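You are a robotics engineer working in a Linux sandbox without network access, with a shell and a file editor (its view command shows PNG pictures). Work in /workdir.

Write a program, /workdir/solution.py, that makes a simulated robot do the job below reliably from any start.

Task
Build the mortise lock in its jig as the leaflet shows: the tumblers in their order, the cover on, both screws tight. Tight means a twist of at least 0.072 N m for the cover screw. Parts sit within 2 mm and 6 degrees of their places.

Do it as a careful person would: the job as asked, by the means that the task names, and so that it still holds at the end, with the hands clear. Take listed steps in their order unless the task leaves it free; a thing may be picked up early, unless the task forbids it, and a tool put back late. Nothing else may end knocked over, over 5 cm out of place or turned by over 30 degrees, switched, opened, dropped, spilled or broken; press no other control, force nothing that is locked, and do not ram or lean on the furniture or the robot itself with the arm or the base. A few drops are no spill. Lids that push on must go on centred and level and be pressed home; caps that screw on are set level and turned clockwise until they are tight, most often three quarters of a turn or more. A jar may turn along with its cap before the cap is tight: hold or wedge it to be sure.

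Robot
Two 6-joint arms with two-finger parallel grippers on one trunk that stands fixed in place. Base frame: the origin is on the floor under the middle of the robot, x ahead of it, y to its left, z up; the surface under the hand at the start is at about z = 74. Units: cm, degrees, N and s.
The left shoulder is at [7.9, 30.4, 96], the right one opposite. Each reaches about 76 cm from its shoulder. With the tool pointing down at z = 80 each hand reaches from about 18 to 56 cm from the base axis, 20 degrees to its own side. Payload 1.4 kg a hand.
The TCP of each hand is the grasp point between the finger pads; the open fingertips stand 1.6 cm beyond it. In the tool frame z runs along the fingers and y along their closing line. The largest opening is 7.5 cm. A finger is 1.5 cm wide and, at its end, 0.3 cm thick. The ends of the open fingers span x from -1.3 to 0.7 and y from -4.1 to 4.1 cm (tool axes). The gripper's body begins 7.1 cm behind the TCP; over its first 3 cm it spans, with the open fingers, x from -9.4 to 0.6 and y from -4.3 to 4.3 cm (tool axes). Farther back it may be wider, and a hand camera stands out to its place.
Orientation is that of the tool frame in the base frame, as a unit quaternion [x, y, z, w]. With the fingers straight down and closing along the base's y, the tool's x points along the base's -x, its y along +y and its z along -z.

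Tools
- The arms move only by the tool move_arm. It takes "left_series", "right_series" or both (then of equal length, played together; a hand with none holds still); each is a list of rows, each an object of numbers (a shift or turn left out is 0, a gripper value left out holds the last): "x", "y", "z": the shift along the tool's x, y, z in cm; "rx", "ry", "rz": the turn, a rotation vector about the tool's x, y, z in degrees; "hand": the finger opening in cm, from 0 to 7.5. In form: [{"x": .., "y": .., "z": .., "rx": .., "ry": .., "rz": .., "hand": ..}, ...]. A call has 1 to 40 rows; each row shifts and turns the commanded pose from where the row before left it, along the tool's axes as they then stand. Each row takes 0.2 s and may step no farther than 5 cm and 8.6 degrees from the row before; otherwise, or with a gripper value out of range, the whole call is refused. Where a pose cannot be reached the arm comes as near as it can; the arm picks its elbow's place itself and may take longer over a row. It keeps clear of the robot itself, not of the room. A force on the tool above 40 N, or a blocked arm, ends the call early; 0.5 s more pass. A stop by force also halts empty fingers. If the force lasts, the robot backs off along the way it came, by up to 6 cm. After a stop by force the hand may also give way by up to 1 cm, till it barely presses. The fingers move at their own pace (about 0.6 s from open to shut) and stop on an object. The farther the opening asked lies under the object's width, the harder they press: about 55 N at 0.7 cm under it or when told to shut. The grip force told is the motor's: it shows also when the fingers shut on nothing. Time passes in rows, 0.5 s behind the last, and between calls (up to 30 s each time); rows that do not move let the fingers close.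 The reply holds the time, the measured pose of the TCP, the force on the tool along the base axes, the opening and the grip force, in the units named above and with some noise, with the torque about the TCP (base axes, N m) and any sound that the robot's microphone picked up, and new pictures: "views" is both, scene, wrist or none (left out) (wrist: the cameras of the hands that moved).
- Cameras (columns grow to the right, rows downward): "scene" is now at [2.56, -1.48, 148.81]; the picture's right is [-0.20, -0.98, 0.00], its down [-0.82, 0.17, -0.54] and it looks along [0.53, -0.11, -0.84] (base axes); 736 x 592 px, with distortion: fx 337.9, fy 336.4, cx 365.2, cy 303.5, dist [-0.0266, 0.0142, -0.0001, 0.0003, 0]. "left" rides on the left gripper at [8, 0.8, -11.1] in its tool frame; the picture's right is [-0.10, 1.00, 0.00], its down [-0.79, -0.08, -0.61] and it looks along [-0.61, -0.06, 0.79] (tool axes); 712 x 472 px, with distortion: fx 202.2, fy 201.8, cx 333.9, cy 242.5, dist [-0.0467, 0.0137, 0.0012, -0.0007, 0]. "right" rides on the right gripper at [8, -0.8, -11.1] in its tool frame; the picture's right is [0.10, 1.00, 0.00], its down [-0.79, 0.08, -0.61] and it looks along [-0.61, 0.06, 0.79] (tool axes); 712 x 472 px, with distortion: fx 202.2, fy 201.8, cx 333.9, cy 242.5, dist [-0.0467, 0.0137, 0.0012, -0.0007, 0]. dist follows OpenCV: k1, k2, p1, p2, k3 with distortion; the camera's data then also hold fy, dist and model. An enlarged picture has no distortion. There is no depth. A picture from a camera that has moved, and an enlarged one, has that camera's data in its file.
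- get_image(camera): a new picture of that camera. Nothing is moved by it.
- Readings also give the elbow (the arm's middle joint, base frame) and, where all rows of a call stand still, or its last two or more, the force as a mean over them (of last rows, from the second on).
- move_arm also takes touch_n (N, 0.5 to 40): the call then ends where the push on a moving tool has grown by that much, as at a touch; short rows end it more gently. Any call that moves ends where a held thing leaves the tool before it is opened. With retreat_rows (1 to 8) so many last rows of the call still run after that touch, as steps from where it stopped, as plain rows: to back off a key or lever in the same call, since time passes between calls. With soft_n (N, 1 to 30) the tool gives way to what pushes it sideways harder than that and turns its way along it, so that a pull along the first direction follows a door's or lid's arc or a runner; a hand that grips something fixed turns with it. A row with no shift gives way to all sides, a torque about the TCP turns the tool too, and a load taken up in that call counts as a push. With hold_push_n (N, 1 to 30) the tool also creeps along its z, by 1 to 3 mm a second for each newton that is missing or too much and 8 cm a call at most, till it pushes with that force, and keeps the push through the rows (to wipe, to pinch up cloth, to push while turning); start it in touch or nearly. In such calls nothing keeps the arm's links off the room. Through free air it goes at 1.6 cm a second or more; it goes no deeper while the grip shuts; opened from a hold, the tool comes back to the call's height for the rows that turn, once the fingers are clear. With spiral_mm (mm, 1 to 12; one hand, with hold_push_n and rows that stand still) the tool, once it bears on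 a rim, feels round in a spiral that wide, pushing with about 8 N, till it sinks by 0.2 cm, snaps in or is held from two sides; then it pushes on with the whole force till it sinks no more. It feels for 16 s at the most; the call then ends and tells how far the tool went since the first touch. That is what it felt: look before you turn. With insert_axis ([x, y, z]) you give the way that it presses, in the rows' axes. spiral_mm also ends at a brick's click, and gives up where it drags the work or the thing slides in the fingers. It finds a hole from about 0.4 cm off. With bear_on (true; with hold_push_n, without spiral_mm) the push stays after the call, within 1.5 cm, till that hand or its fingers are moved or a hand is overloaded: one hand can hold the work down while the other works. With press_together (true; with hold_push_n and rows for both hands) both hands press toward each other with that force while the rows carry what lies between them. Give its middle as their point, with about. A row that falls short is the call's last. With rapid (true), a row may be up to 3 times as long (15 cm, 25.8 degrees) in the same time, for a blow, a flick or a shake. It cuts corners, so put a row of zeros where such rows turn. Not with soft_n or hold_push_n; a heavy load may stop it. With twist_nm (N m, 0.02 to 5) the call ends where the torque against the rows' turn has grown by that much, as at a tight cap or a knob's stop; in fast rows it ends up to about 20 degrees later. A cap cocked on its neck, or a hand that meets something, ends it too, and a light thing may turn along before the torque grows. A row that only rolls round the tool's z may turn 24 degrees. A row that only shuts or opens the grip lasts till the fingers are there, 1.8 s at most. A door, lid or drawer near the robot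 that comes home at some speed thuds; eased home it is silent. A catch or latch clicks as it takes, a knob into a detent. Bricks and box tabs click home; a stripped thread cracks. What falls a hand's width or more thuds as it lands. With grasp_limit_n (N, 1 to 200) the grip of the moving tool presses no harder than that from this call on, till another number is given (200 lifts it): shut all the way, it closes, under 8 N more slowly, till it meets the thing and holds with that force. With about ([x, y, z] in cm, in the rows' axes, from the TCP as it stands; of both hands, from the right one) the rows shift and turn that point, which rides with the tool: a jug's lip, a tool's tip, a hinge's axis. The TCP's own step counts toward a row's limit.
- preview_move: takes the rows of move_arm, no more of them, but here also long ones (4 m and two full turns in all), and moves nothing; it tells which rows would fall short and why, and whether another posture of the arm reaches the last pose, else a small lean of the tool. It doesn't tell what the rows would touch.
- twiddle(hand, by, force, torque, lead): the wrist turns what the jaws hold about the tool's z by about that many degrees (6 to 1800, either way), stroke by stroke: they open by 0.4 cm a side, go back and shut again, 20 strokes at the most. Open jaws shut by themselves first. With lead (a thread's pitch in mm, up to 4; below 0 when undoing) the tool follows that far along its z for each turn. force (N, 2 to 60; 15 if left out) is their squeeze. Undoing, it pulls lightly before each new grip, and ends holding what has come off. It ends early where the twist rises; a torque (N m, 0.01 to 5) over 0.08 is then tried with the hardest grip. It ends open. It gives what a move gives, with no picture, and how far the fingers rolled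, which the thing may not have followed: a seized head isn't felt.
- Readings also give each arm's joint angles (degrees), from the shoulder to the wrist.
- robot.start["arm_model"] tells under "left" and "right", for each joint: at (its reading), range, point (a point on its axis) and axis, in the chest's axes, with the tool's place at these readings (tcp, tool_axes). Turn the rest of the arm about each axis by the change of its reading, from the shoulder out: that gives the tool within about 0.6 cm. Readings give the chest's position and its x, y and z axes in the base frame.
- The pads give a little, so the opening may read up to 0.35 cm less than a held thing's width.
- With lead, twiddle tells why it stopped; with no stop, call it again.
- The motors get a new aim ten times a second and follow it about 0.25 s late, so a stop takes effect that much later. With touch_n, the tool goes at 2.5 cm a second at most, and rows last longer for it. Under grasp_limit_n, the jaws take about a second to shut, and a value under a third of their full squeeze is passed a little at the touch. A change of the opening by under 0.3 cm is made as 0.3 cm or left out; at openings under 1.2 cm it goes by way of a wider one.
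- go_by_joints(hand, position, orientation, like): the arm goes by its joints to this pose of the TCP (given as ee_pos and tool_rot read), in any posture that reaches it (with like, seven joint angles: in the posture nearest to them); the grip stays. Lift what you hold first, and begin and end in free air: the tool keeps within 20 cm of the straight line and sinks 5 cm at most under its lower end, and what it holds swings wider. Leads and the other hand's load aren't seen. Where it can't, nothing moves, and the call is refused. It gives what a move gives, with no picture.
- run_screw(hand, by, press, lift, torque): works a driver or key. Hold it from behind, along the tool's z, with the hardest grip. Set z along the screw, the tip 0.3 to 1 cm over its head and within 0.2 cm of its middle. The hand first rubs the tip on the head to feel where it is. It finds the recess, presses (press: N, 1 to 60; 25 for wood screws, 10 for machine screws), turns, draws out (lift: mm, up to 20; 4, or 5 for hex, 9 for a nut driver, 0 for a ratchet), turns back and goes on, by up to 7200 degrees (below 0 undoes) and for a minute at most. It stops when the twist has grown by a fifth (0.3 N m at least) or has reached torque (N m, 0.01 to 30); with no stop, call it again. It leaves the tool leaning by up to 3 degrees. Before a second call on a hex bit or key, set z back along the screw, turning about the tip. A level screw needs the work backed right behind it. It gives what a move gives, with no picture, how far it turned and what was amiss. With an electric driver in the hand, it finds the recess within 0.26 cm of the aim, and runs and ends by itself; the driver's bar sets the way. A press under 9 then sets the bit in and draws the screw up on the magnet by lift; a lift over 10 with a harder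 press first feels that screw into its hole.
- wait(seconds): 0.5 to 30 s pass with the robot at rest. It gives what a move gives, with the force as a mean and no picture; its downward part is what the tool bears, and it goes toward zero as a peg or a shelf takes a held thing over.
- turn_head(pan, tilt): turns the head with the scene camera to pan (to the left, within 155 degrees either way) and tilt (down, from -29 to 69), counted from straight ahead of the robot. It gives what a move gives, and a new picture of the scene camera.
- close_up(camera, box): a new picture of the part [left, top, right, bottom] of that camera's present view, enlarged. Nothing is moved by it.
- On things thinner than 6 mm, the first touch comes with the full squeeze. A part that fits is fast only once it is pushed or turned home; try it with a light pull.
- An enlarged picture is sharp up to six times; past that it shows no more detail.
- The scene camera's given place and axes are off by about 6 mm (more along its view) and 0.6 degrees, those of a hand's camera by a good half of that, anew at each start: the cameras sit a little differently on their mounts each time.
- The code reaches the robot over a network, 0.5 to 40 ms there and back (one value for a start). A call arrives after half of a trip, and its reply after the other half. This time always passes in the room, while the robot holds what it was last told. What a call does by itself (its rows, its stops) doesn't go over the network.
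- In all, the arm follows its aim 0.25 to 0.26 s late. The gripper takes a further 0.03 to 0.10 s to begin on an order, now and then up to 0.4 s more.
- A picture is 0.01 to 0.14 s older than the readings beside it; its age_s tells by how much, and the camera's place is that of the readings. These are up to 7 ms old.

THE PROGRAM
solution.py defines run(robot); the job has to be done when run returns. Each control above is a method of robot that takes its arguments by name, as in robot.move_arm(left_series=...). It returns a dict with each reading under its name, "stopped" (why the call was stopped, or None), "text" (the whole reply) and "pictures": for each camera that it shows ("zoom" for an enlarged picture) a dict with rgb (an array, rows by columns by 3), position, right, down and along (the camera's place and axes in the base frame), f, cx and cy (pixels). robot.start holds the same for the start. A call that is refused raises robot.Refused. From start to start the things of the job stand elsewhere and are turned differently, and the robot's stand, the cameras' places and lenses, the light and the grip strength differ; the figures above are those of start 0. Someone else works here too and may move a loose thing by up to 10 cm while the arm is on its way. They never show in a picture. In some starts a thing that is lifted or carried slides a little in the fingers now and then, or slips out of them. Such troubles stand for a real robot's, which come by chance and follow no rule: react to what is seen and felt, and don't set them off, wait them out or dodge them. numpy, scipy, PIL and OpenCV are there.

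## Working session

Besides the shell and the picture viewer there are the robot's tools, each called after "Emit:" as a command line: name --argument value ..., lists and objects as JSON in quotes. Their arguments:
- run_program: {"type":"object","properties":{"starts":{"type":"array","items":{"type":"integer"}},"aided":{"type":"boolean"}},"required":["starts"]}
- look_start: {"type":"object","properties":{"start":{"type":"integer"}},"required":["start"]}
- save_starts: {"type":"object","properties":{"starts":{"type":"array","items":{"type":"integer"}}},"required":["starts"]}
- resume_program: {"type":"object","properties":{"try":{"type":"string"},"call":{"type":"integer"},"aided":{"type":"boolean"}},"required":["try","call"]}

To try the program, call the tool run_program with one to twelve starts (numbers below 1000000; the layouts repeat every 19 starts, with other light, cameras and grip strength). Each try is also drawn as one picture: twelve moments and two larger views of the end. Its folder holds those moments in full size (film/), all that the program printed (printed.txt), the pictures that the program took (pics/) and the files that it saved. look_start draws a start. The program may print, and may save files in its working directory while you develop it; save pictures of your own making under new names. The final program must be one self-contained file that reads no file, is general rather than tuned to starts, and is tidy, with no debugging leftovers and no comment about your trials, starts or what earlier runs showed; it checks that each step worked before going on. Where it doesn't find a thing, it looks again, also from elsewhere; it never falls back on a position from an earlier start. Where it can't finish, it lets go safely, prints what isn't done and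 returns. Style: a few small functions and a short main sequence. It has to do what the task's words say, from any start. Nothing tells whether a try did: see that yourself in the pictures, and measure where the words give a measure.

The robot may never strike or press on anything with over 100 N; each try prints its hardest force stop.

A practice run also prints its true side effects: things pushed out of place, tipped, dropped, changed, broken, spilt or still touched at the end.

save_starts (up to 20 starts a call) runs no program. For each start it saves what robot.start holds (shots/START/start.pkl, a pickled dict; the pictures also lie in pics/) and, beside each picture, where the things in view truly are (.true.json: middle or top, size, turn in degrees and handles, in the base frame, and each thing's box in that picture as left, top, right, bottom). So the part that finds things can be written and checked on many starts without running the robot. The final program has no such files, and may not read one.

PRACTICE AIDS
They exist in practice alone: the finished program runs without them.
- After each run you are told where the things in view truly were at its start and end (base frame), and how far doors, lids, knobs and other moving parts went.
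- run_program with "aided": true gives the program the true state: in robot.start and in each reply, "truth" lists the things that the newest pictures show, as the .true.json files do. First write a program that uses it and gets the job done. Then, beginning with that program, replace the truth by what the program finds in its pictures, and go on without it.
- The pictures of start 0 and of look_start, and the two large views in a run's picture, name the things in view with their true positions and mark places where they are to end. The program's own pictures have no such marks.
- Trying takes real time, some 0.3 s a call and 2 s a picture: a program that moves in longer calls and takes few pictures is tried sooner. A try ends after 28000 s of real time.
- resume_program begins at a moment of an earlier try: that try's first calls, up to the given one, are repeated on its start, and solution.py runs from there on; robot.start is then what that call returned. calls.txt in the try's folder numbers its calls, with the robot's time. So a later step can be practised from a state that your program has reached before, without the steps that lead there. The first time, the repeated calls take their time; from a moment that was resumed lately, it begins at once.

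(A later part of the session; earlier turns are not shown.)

View /workdir/runs/004_start0/z_leaf.png

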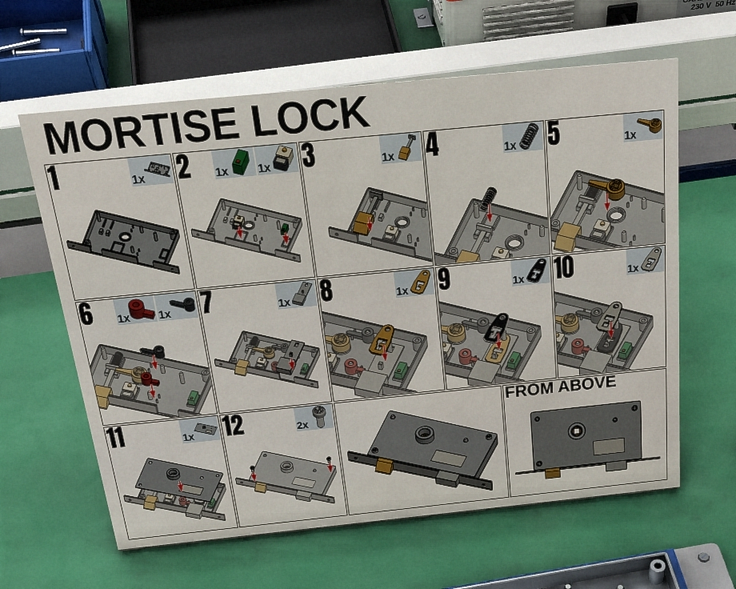

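```bash
cd /workdir; ls runs/004_start0 runs/004_start0/pics . ; cat runs/004_start0/calls.txt
```

```text
.:
pics
runs
shots
solution.py
start0

runs/004_start0:
calls.txt
film
film.png
pics
printed.txt
solution.py
z_cover.png
z_drv.png
z_jig.png
z_l1.png
z_l2.png
z_l3.png
z_l4.png
z_leaf.png
z_left.png
z_right.png

runs/004_start0/pics:
000_left.json
000_left.png
000_right.json
000_right.png
000_scene.json
000_scene.png
001_zoom.json
001_zoom.png
002_zoom.json
002_zoom.png
003_zoom.json
003_zoom.png
004_zoom.json
004_zoom.png
005_zoom.json
005_zoom.png
006_zoom.json
006_zoom.png
007_zoom.json
007_zoom.png
008_zoom.json
008_zoom.png
009_zoom.json
009_zoom.png
010_zoom.json
010_zoom.png
1 0.1 s close_up
2 0.3 s close_up
3 0.6 s close_up
4 0.8 s close_up
5 1.1 s close_up
6 1.4 s close_up
7 1.7 s close_up
8 2.0 s close_up
9 2.3 s close_up
10 2.6 s close_up
```

```bash
cd /workdir/runs/004_start0; python3 -c "
from PIL import Image
def sheet(names,out):
    ims=[Image.open('z_%s.png'%n) for n in names]
    W=Image.new('RGB',(736*2,589*((len(ims)+1)//2)))
    for i,m in enumerate(ims): W.paste(m,((i%2)*736,(i//2)*589))
    W.save(out)
sheet(['l1','l2','l3','l4'],'/tmp/a.png');sheet(['jig','left','right','cover'],'/tmp/b.png')"
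```

```text
(no output)
```

View /tmp/a.png

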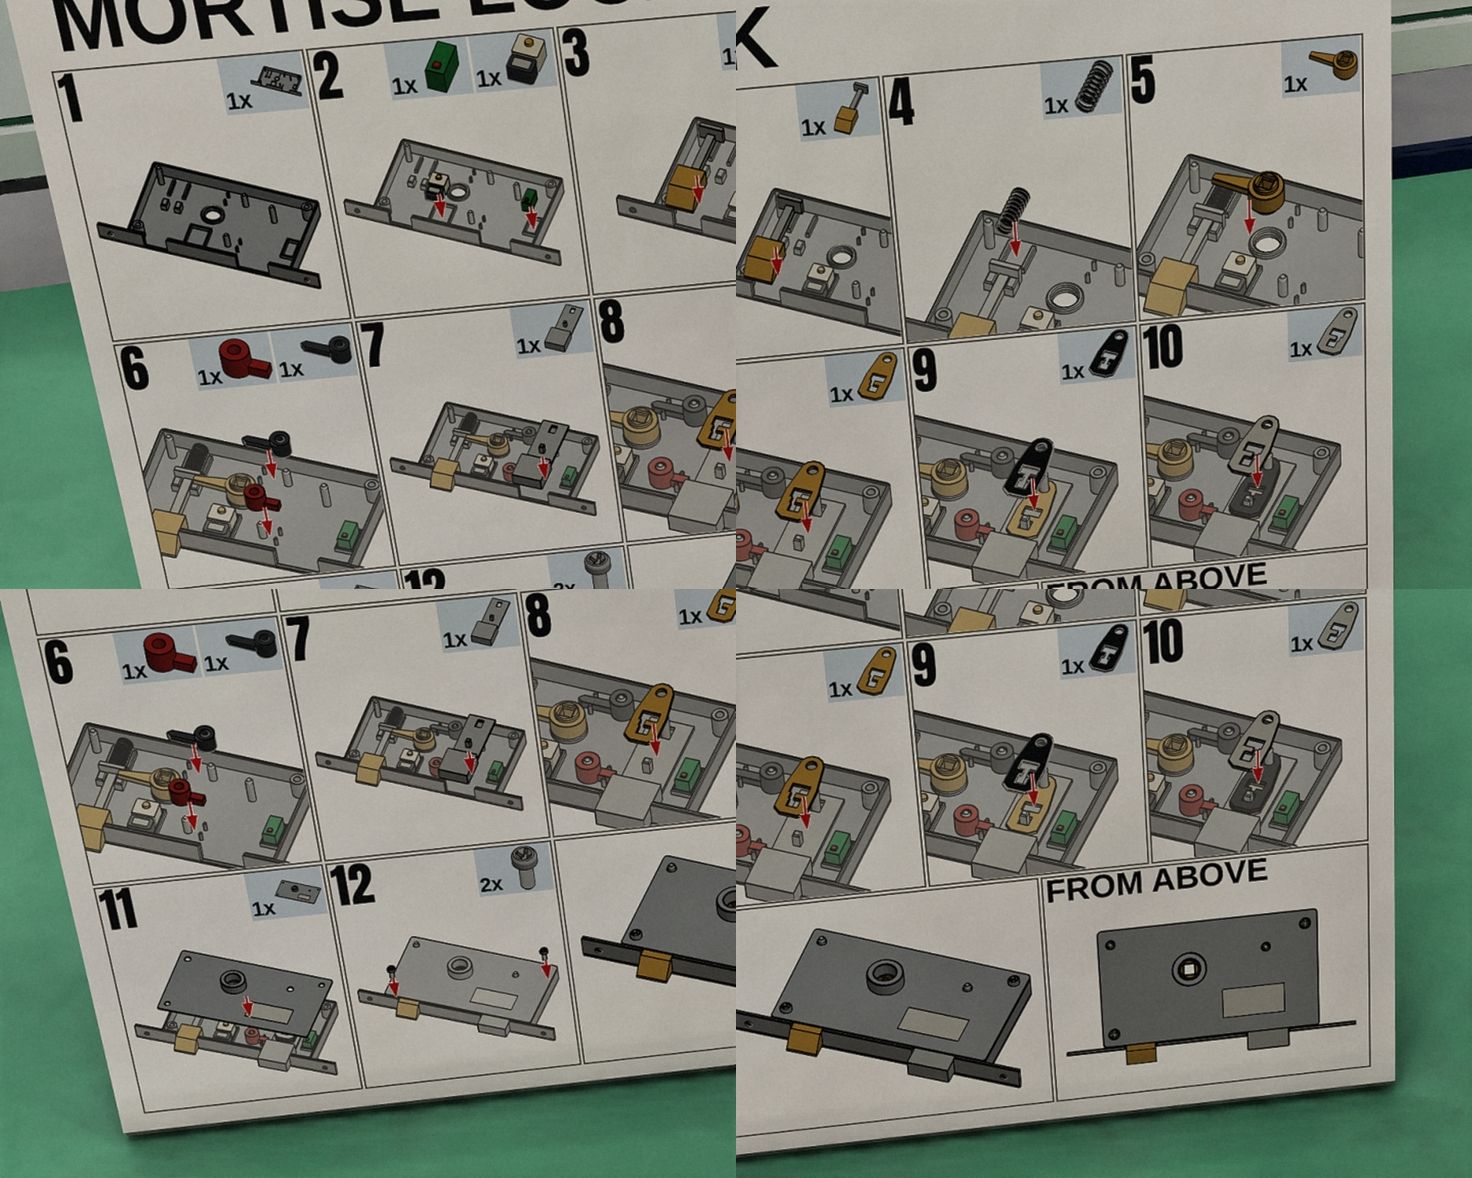

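View /tmp/b.png

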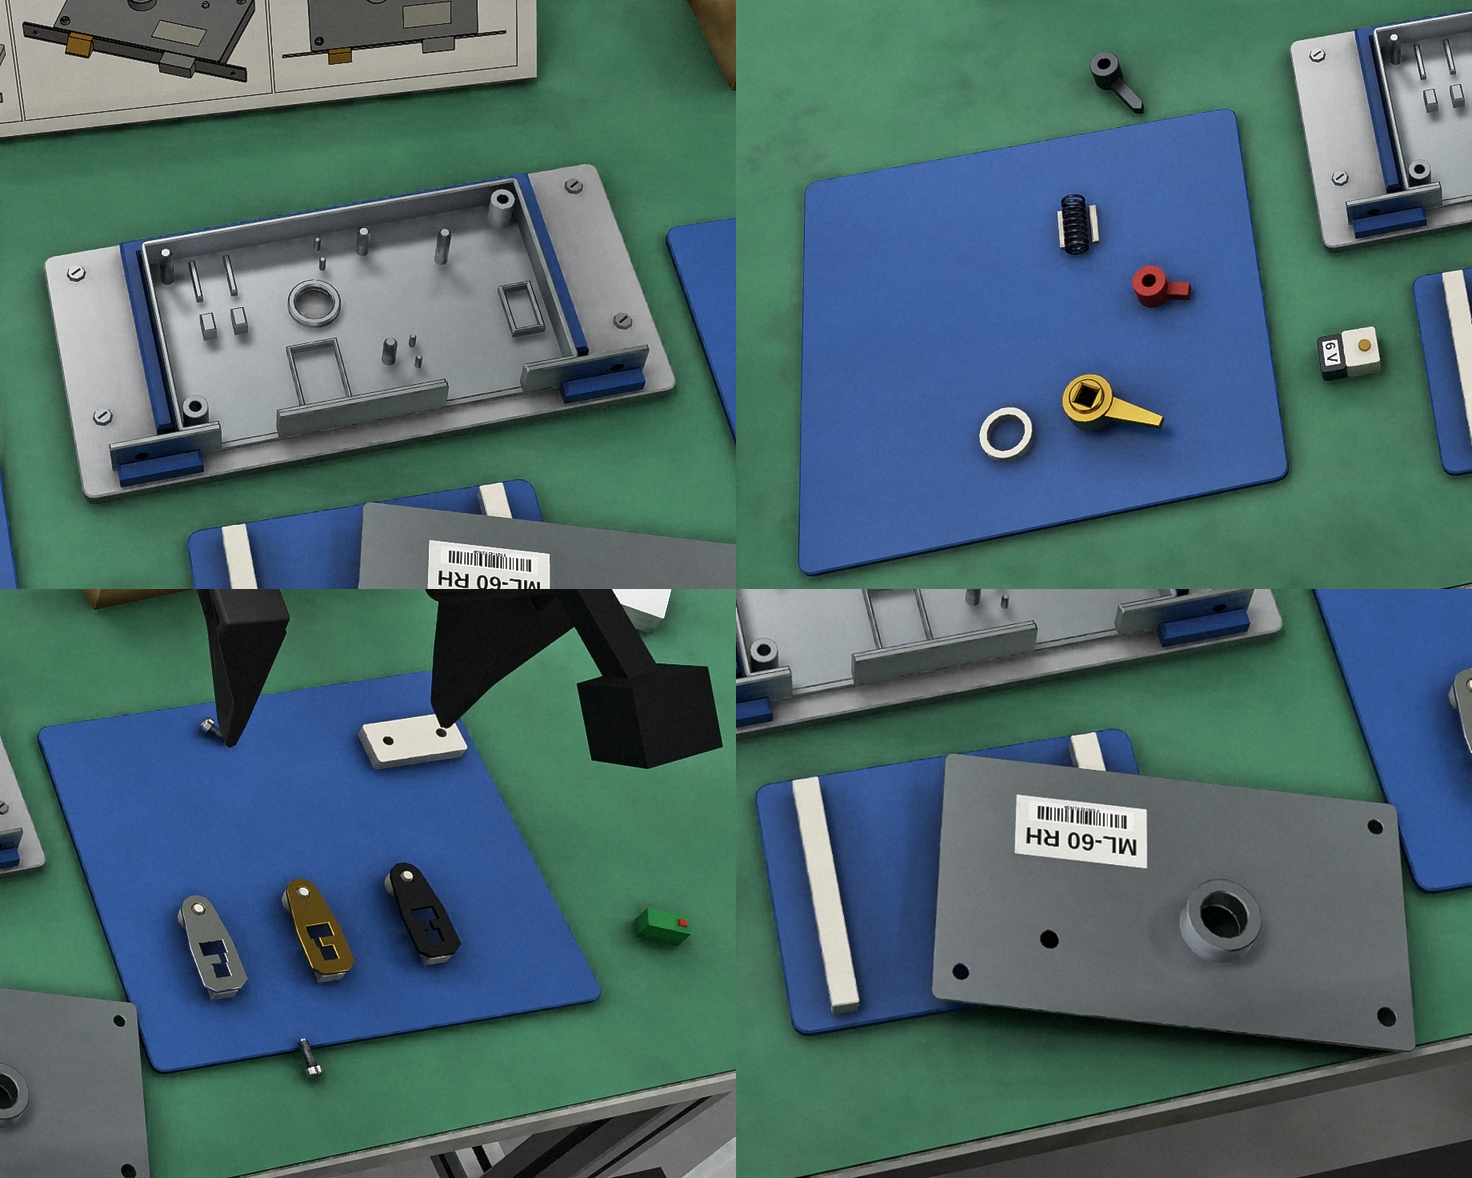

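```bash
cd /workdir; python3 - <<'EOF'
import json,glob,pickle,collections
from PIL import Image
by=collections.defaultdict(list)
for s in range(19):
    th={}
    for c in ['scene','right','left']:
        for t in json.load(open(f'shots/{s}/pics/000_{c}.true.json'))['things']:
            th[(t['name'],tuple(t['centre']))]=t
    for k,t in sorted(th.items()):
        by[t['name']].append((s,t))
for n,l in by.items():
    print('==',n,l[0][1]['size'])
    print('  '+' | '.join('%d:%.0f,%.0f,%.1f y%.0f t%d'%(s,*t['centre'],t['yaw'],t['tilt']) for s,t in l))
for k in range(3):
    W=Image.new('RGB',(3*620,3*340))
    for i in range(7 if k<2 else 5):
        s=k*7+i
        d=pickle.load(open(f'shots/{s}/start.pkl','rb'))
        W.paste(Image.fromarray(d['pictures']['scene']['rgb']).crop((60,110,680,450)),((i%3)*620,(i//3)*340))
    W.save(f'/tmp/s{k}.png')
EOF
```

```text
== black tumbler [2.2, 5.2, 0.3]
  0:33,-45,75.4 y-92 t0 | 1:29,-37,75.4 y-90 t0 | 2:46,-39,75.4 y-86 t0 | 3:36,-37,75.4 y-90 t0 | 4:41,-40,75.4 y-89 t0 | 5:41,-42,75.4 y-91 t0 | 6:36,-33,75.4 y-82 t0 | 7:39,-37,75.4 y-90 t0 | 8:34,-48,75.4 y-89 t0 | 9:39,-37,75.4 y-90 t0 | 10:43,-40,75.4 y-103 t0 | 11:39,-29,75.4 y-85 t0 | 12:39,-42,75.4 y-90 t0 | 13:43,-43,75.4 y-95 t0 | 14:40,-40,75.4 y-96 t0 | 15:41,-43,75.4 y-87 t0 | 16:37,-40,75.4 y-94 t0 | 17:39,-27,75.4 y-90 t0 | 18:46,-39,75.4 y-103 t0
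== bolt parts board [23.0, 20.0, 1.7]
  0:37,-42,74.8 y-92 t0 | 1:33,-33,74.8 y-90 t0 | 3:40,-33,74.8 y-90 t0 | 4:45,-36,74.8 y-89 t0 | 5:45,-39,74.8 y-91 t0 | 6:40,-28,74.8 y-82 t0 | 7:43,-33,74.8 y-90 t0 | 9:43,-33,74.8 y-90 t0 | 10:48,-37,74.8 y-103 t0 | 11:42,-25,74.8 y-85 t0 | 12:43,-38,74.8 y-90 t0 | 14:44,-37,74.8 y-96 t0 | 15:45,-39,74.8 y-87 t0 | 16:41,-36,74.8 y-94 t0
== bolt spring [1.2, 2.8, 1.2]
  0:43,10,75.1 y-90 t9 | 1:38,20,75.1 y-90 t9 | 2:55,22,75.1 y-83 t10 | 3:45,20,75.1 y-89 t9 | 4:48,20,75.1 y-90 t9 | 5:48,15,75.1 y-90 t9 | 6:43,30,75.1 y-90 t9 | 7:48,20,75.1 y-90 t9 | 8:43,10,75.1 y-90 t9 | 9:55,18,75.1 y-106 t9 | 10:50,23,75.1 y-99 t9 | 11:47,28,75.1 y-88 t9 | 12:48,16,75.1 y-91 t9 | 13:50,19,75.1 y-84 t9 | 14:47,15,75.1 y-91 t10 | 15:53,20,75.1 y-84 t9 | 16:56,19,75.1 y-91 t9 | 17:48,30,75.1 y-90 t9 | 18:50,23,75.1 y-95 t9
== bolt switch [1.0, 2.0, 1.4]
  0:30,-57,74.7 y-27 t0 | 1:19,-37,74.7 y-123 t0 | 2:36,-42,74.7 y22 t0 | 3:44,-51,74.7 y-45 t0 | 4:32,-32,74.7 y-131 t0 | 5:47,-58,74.7 y-104 t0 | 6:33,-42,75.0 y37 t22 | 7:39,-49,74.7 y166 t0 | 8:48,-59,74.7 y-52 t0 | 9:53,-36,75.2 y6 t0 | 10:33,-41,74.7 y174 t0 | 11:37,-40,74.7 y146 t0 | 12:29,-33,74.7 y-110 t0 | 13:41,-58,74.7 y-94 t0 | 14:52,-31,75.2 y-140 t0 | 15:48,-41,75.2 y-85 t0 | 16:38,-17,74.7 y49 t0 | 17:58,-29,74.7 y-109 t0 | 18:43,-20,74.7 y147 t0
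== brass tumbler [2.2, 5.2, 0.3]
  0:33,-40,75.4 y-92 t0 | 1:29,-32,75.4 y-90 t0 | 2:46,-34,75.4 y-86 t0 | 3:36,-32,75.4 y-90 t0 | 4:41,-34,75.4 y-89 t0 | 5:41,-37,75.4 y-91 t0 | 6:35,-28,75.4 y-82 t0 | 7:39,-32,75.4 y-90 t0 | 8:34,-43,75.4 y-89 t0 | 10:44,-34,75.4 y-103 t0 | 11:38,-24,75.4 y-85 t0 | 12:39,-36,75.4 y-90 t0 | 13:43,-37,75.4 y-95 t0 | 14:40,-35,75.4 y-96 t0 | 15:40,-38,75.4 y-87 t0 | 16:37,-34,75.4 y-94 t0 | 17:39,-22,75.4 y-90 t0 | 18:47,-33,75.4 y-103 t0
== clutch motor [1.8, 2.8, 1.4]
  0:34,-2,74.7 y178 t0 | 1:34,16,75.2 y-132 t0 | 2:36,19,74.7 y64 t0 | 3:48,38,74.7 y1 t0 | 4:41,-16,74.7 y140 t0 | 5:31,6,74.7 y-39 t0 | 6:46,36,75.2 y31 t0 | 7:30,9,74.7 y163 t0 | 8:33,7,75.2 y-12 t0 | 9:43,44,74.7 y160 t0 | 10:56,19,75.0 y118 t13 | 11:44,44,74.7 y75 t0 | 12:55,26,75.0 y100 t15 | 13:46,24,75.2 y-177 t0 | 14:34,3,74.7 y52 t0 | 15:57,3,74.7 y63 t0 | 16:52,22,75.2 y95 t0 | 17:54,34,75.1 y117 t18 | 18:56,32,75.0 y-11 t23
== cover screw [0.9, 0.9, 1.8]
  0:27,-37,74.6 y-178 t101 | 0:45,-40,74.8 y-82 t80 | 1:29,-41,74.9 y-76 t79 | 1:45,-24,74.3 y-163 t80 | 2:58,-37,74.9 y115 t79 | 3:30,-28,74.6 y134 t102 | 3:37,-51,74.3 y-23 t80 | 4:28,-20,74.3 y-172 t80 | 4:38,-25,74.9 y-108 t79 | 5:35,-32,74.6 y141 t101 | 6:43,-26,74.8 y23 t80 | 6:49,-39,74.6 y-132 t99 | 7:48,-49,74.3 y88 t80 | 7:52,-48,74.3 y-146 t80 | 8:24,-42,74.3 y-163 t80 | 8:45,-66,74.3 y73 t80 | 9:28,-38,74.3 y-171 t80 | 9:44,-58,74.3 y-119 t80 | 10:47,-44,74.8 y-51 t80 | 10:58,-38,74.7 y2 t109 | 11:28,-10,74.3 y141 t80 | 12:35,-52,74.4 y-148 t79 | 12:48,-36,74.8 y93 t80 | 13:42,-19,74.3 y-12 t80 | 13:49,-44,74.9 y4 t79 | 14:29,-19,74.3 y-74 t80 | 14:51,-37,74.9 y-165 t79 | 15:38,-55,74.3 y91 t80 | 16:28,-36,74.3 y-96 t80 | 16:30,-42,74.3 y107 t80 | 17:35,-44,74.3 y-133 t80 | 17:51,-16,74.9 y-135 t79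 | 18:33,-24,74.3 y-138 t80 | 18:35,-40,74.3 y-154 t80
== deadbolt [3.4, 9.8, 1.5]
  0:51,-64,74.8 y-40 t0 | 1:38,-28,75.2 y180 t0 | 2:56,-28,75.2 y42 t0 | 3:47,-24,75.2 y46 t0 | 4:54,-31,75.2 y2 t0 | 5:34,-43,75.1 y-4 t12 | 6:48,-21,75.2 y1 t0 | 7:53,-27,75.2 y-170 t0 | 8:44,-46,75.2 y96 t0 | 9:53,-52,74.8 y95 t0 | 10:37,-48,75.1 y-99 t4 | 11:47,-15,75.2 y-75 t0 | 12:50,-28,75.2 y115 t0 | 13:54,-35,75.2 y-117 t0 | 14:39,-58,74.8 y64 t0 | 15:50,-34,75.2 y-177 t0 | 16:48,-26,75.2 y110 t0 | 17:30,-22,74.8 y-178 t0 | 18:59,-32,75.2 y-27 t0
== electric cross screwdriver [4.2, 4.2, 13.4]
  0:58,-42,89.9 y-88 t0 | 1:55,-28,89.9 y-56 t0 | 5:65,-36,89.9 y-63 t0
== latch bolt [2.4, 8.1, 1.5]
  0:52,31,74.8 y-113 t0 | 1:49,18,74.8 y-23 t0 | 2:61,18,75.2 y1 t0 | 3:36,38,74.8 y-95 t0 | 4:37,40,74.8 y39 t0 | 5:58,10,74.8 y-19 t0 | 6:32,52,74.8 y-171 t0 | 7:61,27,74.8 y165 t0 | 8:46,18,75.2 y78 t0 | 9:59,32,75.1 y-99 t19 | 10:50,38,75.0 y105 t4 | 11:42,52,74.8 y70 t0 | 12:33,10,75.1 y-133 t6 | 13:59,17,75.1 y-104 t4 | 14:50,6,75.2 y-108 t12 | 15:44,30,75.2 y-49 t0 | 16:36,39,74.8 y-97 t0 | 17:49,40,75.2 y-54 t0 | 18:48,38,75.1 y-37 t5
== mortise cover [17.6, 9.8, 1.4]
  0:29,-20,76.1 y73 t5 | 1:26,-17,76.2 y112 t0 | 2:39,-10,76.2 y99 t0 | 3:33,-13,76.1 y65 t5 | 4:35,0,76.2 y-94 t0 | 5:37,-9,76.2 y89 t0 | 6:29,2,76.2 y-87 t0 | 7:37,-6,76.2 y88 t0 | 8:26,-23,75.7 y-91 t6 | 9:37,-27,76.3 y-98 t1 | 10:40,-10,76.0 y-73 t8 | 11:35,7,76.2 y74 t0 | 12:37,-18,76.0 y98 t5 | 13:40,-7,76.2 y-85 t0 | 14:37,-10,76.2 y-89 t0 | 15:33,-8,76.2 y-95 t0 | 16:36,-5,76.2 y-90 t0 | 17:33,9,75.9 y106 t8 | 18:40,-8,76.2 y96 t0
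== return rocker [3.7, 1.5, 1.5]
  0:51,7,74.7 y31 t0 | 1:28,37,74.7 y41 t0 | 2:54,30,75.2 y-171 t0 | 3:43,9,74.6 y-7 t90 | 4:35,-18,74.7 y54 t0 | 5:54,21,75.1 y155 t12 | 6:52,32,74.7 y14 t0 | 7:39,42,74.7 y-121 t0 | 8:30,-1,74.7 y-160 t0 | 9:35,32,74.7 y-117 t0 | 10:37,27,75.2 y-166 t0 | 11:53,25,75.2 y142 t0 | 12:50,21,75.2 y-143 t0 | 13:46,30,75.2 y-129 t0 | 14:40,13,75.2 y113 t0 | 15:55,-3,74.7 y-16 t0 | 16:47,20,75.2 y131 t0 | 17:31,30,74.7 y155 t0 | 18:40,32,75.2 y-58 t0
== spindle follower [4.7, 2.3, 2.2]
  0:33,9,75.6 y60 t0 | 1:20,17,75.1 y12 t0 | 2:44,5,75.1 y41 t0 | 3:42,28,75.6 y-12 t0 | 4:66,6,75.1 y168 t0 | 5:58,31,75.1 y50 t0 | 6:42,26,75.6 y-52 t0 | 7:32,24,75.1 y69 t0 | 8:29,28,75.1 y61 t0 | 9:44,17,75.6 y128 t0 | 10:38,9,75.1 y25 t0 | 11:57,34,75.1 y-38 t0 | 12:66,-0,75.1 y-33 t0 | 13:37,20,75.6 y150 t0 | 14:51,34,75.1 y-64 t0 | 15:29,27,75.1 y75 t0 | 16:39,10,75.1 y-91 t0 | 17:60,24,75.1 y-55 t0 | 18:62,19,75.1 y167 t0
== steel tumbler [2.2, 5.2, 0.3]
  0:33,-34,75.4 y-92 t0 | 1:29,-26,75.5 y-90 t0 | 2:45,-28,75.4 y-86 t0 | 3:36,-26,75.4 y-90 t0 | 4:41,-29,75.4 y-89 t0 | 5:41,-32,75.4 y-91 t0 | 6:35,-22,75.4 y-82 t0 | 7:39,-26,75.4 y-90 t0 | 8:34,-37,75.4 y-89 t0 | 9:39,-26,75.5 y-90 t0 | 10:46,-29,75.4 y-103 t0 | 11:38,-18,75.4 y-85 t0 | 12:39,-31,75.4 y-90 t0 | 13:44,-32,75.4 y-95 t0 | 14:41,-29,75.4 y-96 t0 | 15:40,-32,75.4 y-87 t0 | 16:38,-29,75.4 y-94 t0 | 17:39,-16,75.4 y-90 t0 | 18:48,-28,75.4 y-103 t0
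== throw cam [2.6, 1.6, 1.5]
  0:39,6,75.2 y-104 t0 | 1:40,26,75.2 y-89 t0 | 2:34,26,74.7 y-21 t0 | 3:38,6,74.7 y109 t0 | 4:49,24,75.2 y164 t0 | 5:36,9,75.2 y-71 t0 | 6:26,19,74.7 y-50 t0 | 7:54,39,74.7 y-45 t0 | 8:50,8,74.7 y-117 t0 | 9:35,27,74.7 y-109 t0 | 10:64,27,74.7 y-13 t0 | 11:30,33,74.7 y82 t0 | 12:60,35,74.7 y116 t0 | 13:63,29,74.7 y19 t0 | 14:42,18,75.3 y-129 t0 | 15:54,15,75.2 y-143 t0 | 16:36,19,74.7 y169 t0 | 17:46,52,74.7 y-129 t0 | 18:61,11,74.7 y71 t0
== cover plate rest [15.0, 10.0, 1.5]
  2:39,-9,74.7 y-88 t0 | 3:36,-6,74.7 y-105 t0 | 4:36,-5,74.7 y-90 t0 | 5:37,-6,74.7 y-92 t0 | 6:29,2,74.7 y-87 t0 | 8:30,-13,74.7 y-94 t0 | 9:36,-5,74.7 y-90 t0 | 10:42,-3,74.7 y-97 t0 | 11:37,4,74.7 y-105 t0 | 12:36,-10,74.7 y-81 t0 | 13:40,-7,74.7 y-85 t0 | 14:37,-10,74.7 y-89 t0 | 15:31,-10,74.7 y-94 t0 | 16:36,-5,74.7 y-90 t0 | 17:37,1,74.7 y-76 t0 | 18:40,-6,74.7 y-87 t0
== latch parts board [22.0, 20.0, 1.1]
  2:50,24,74.5 y-83 t0 | 7:44,22,74.5 y-90 t0 | 8:38,12,74.5 y-90 t0 | 18:45,26,74.5 y-95 t0
== mortise case [23.6, 10.1, 2.5]
  2:55,-5,76.0 y-90 t0 | 9:50,-5,76.0 y-90 t0 | 11:50,5,76.0 y-90 t0 | 13:55,-10,76.0 y-90 t0 | 15:45,-10,76.0 y-90 t0 | 17:50,5,76.0 y-90 t0
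```

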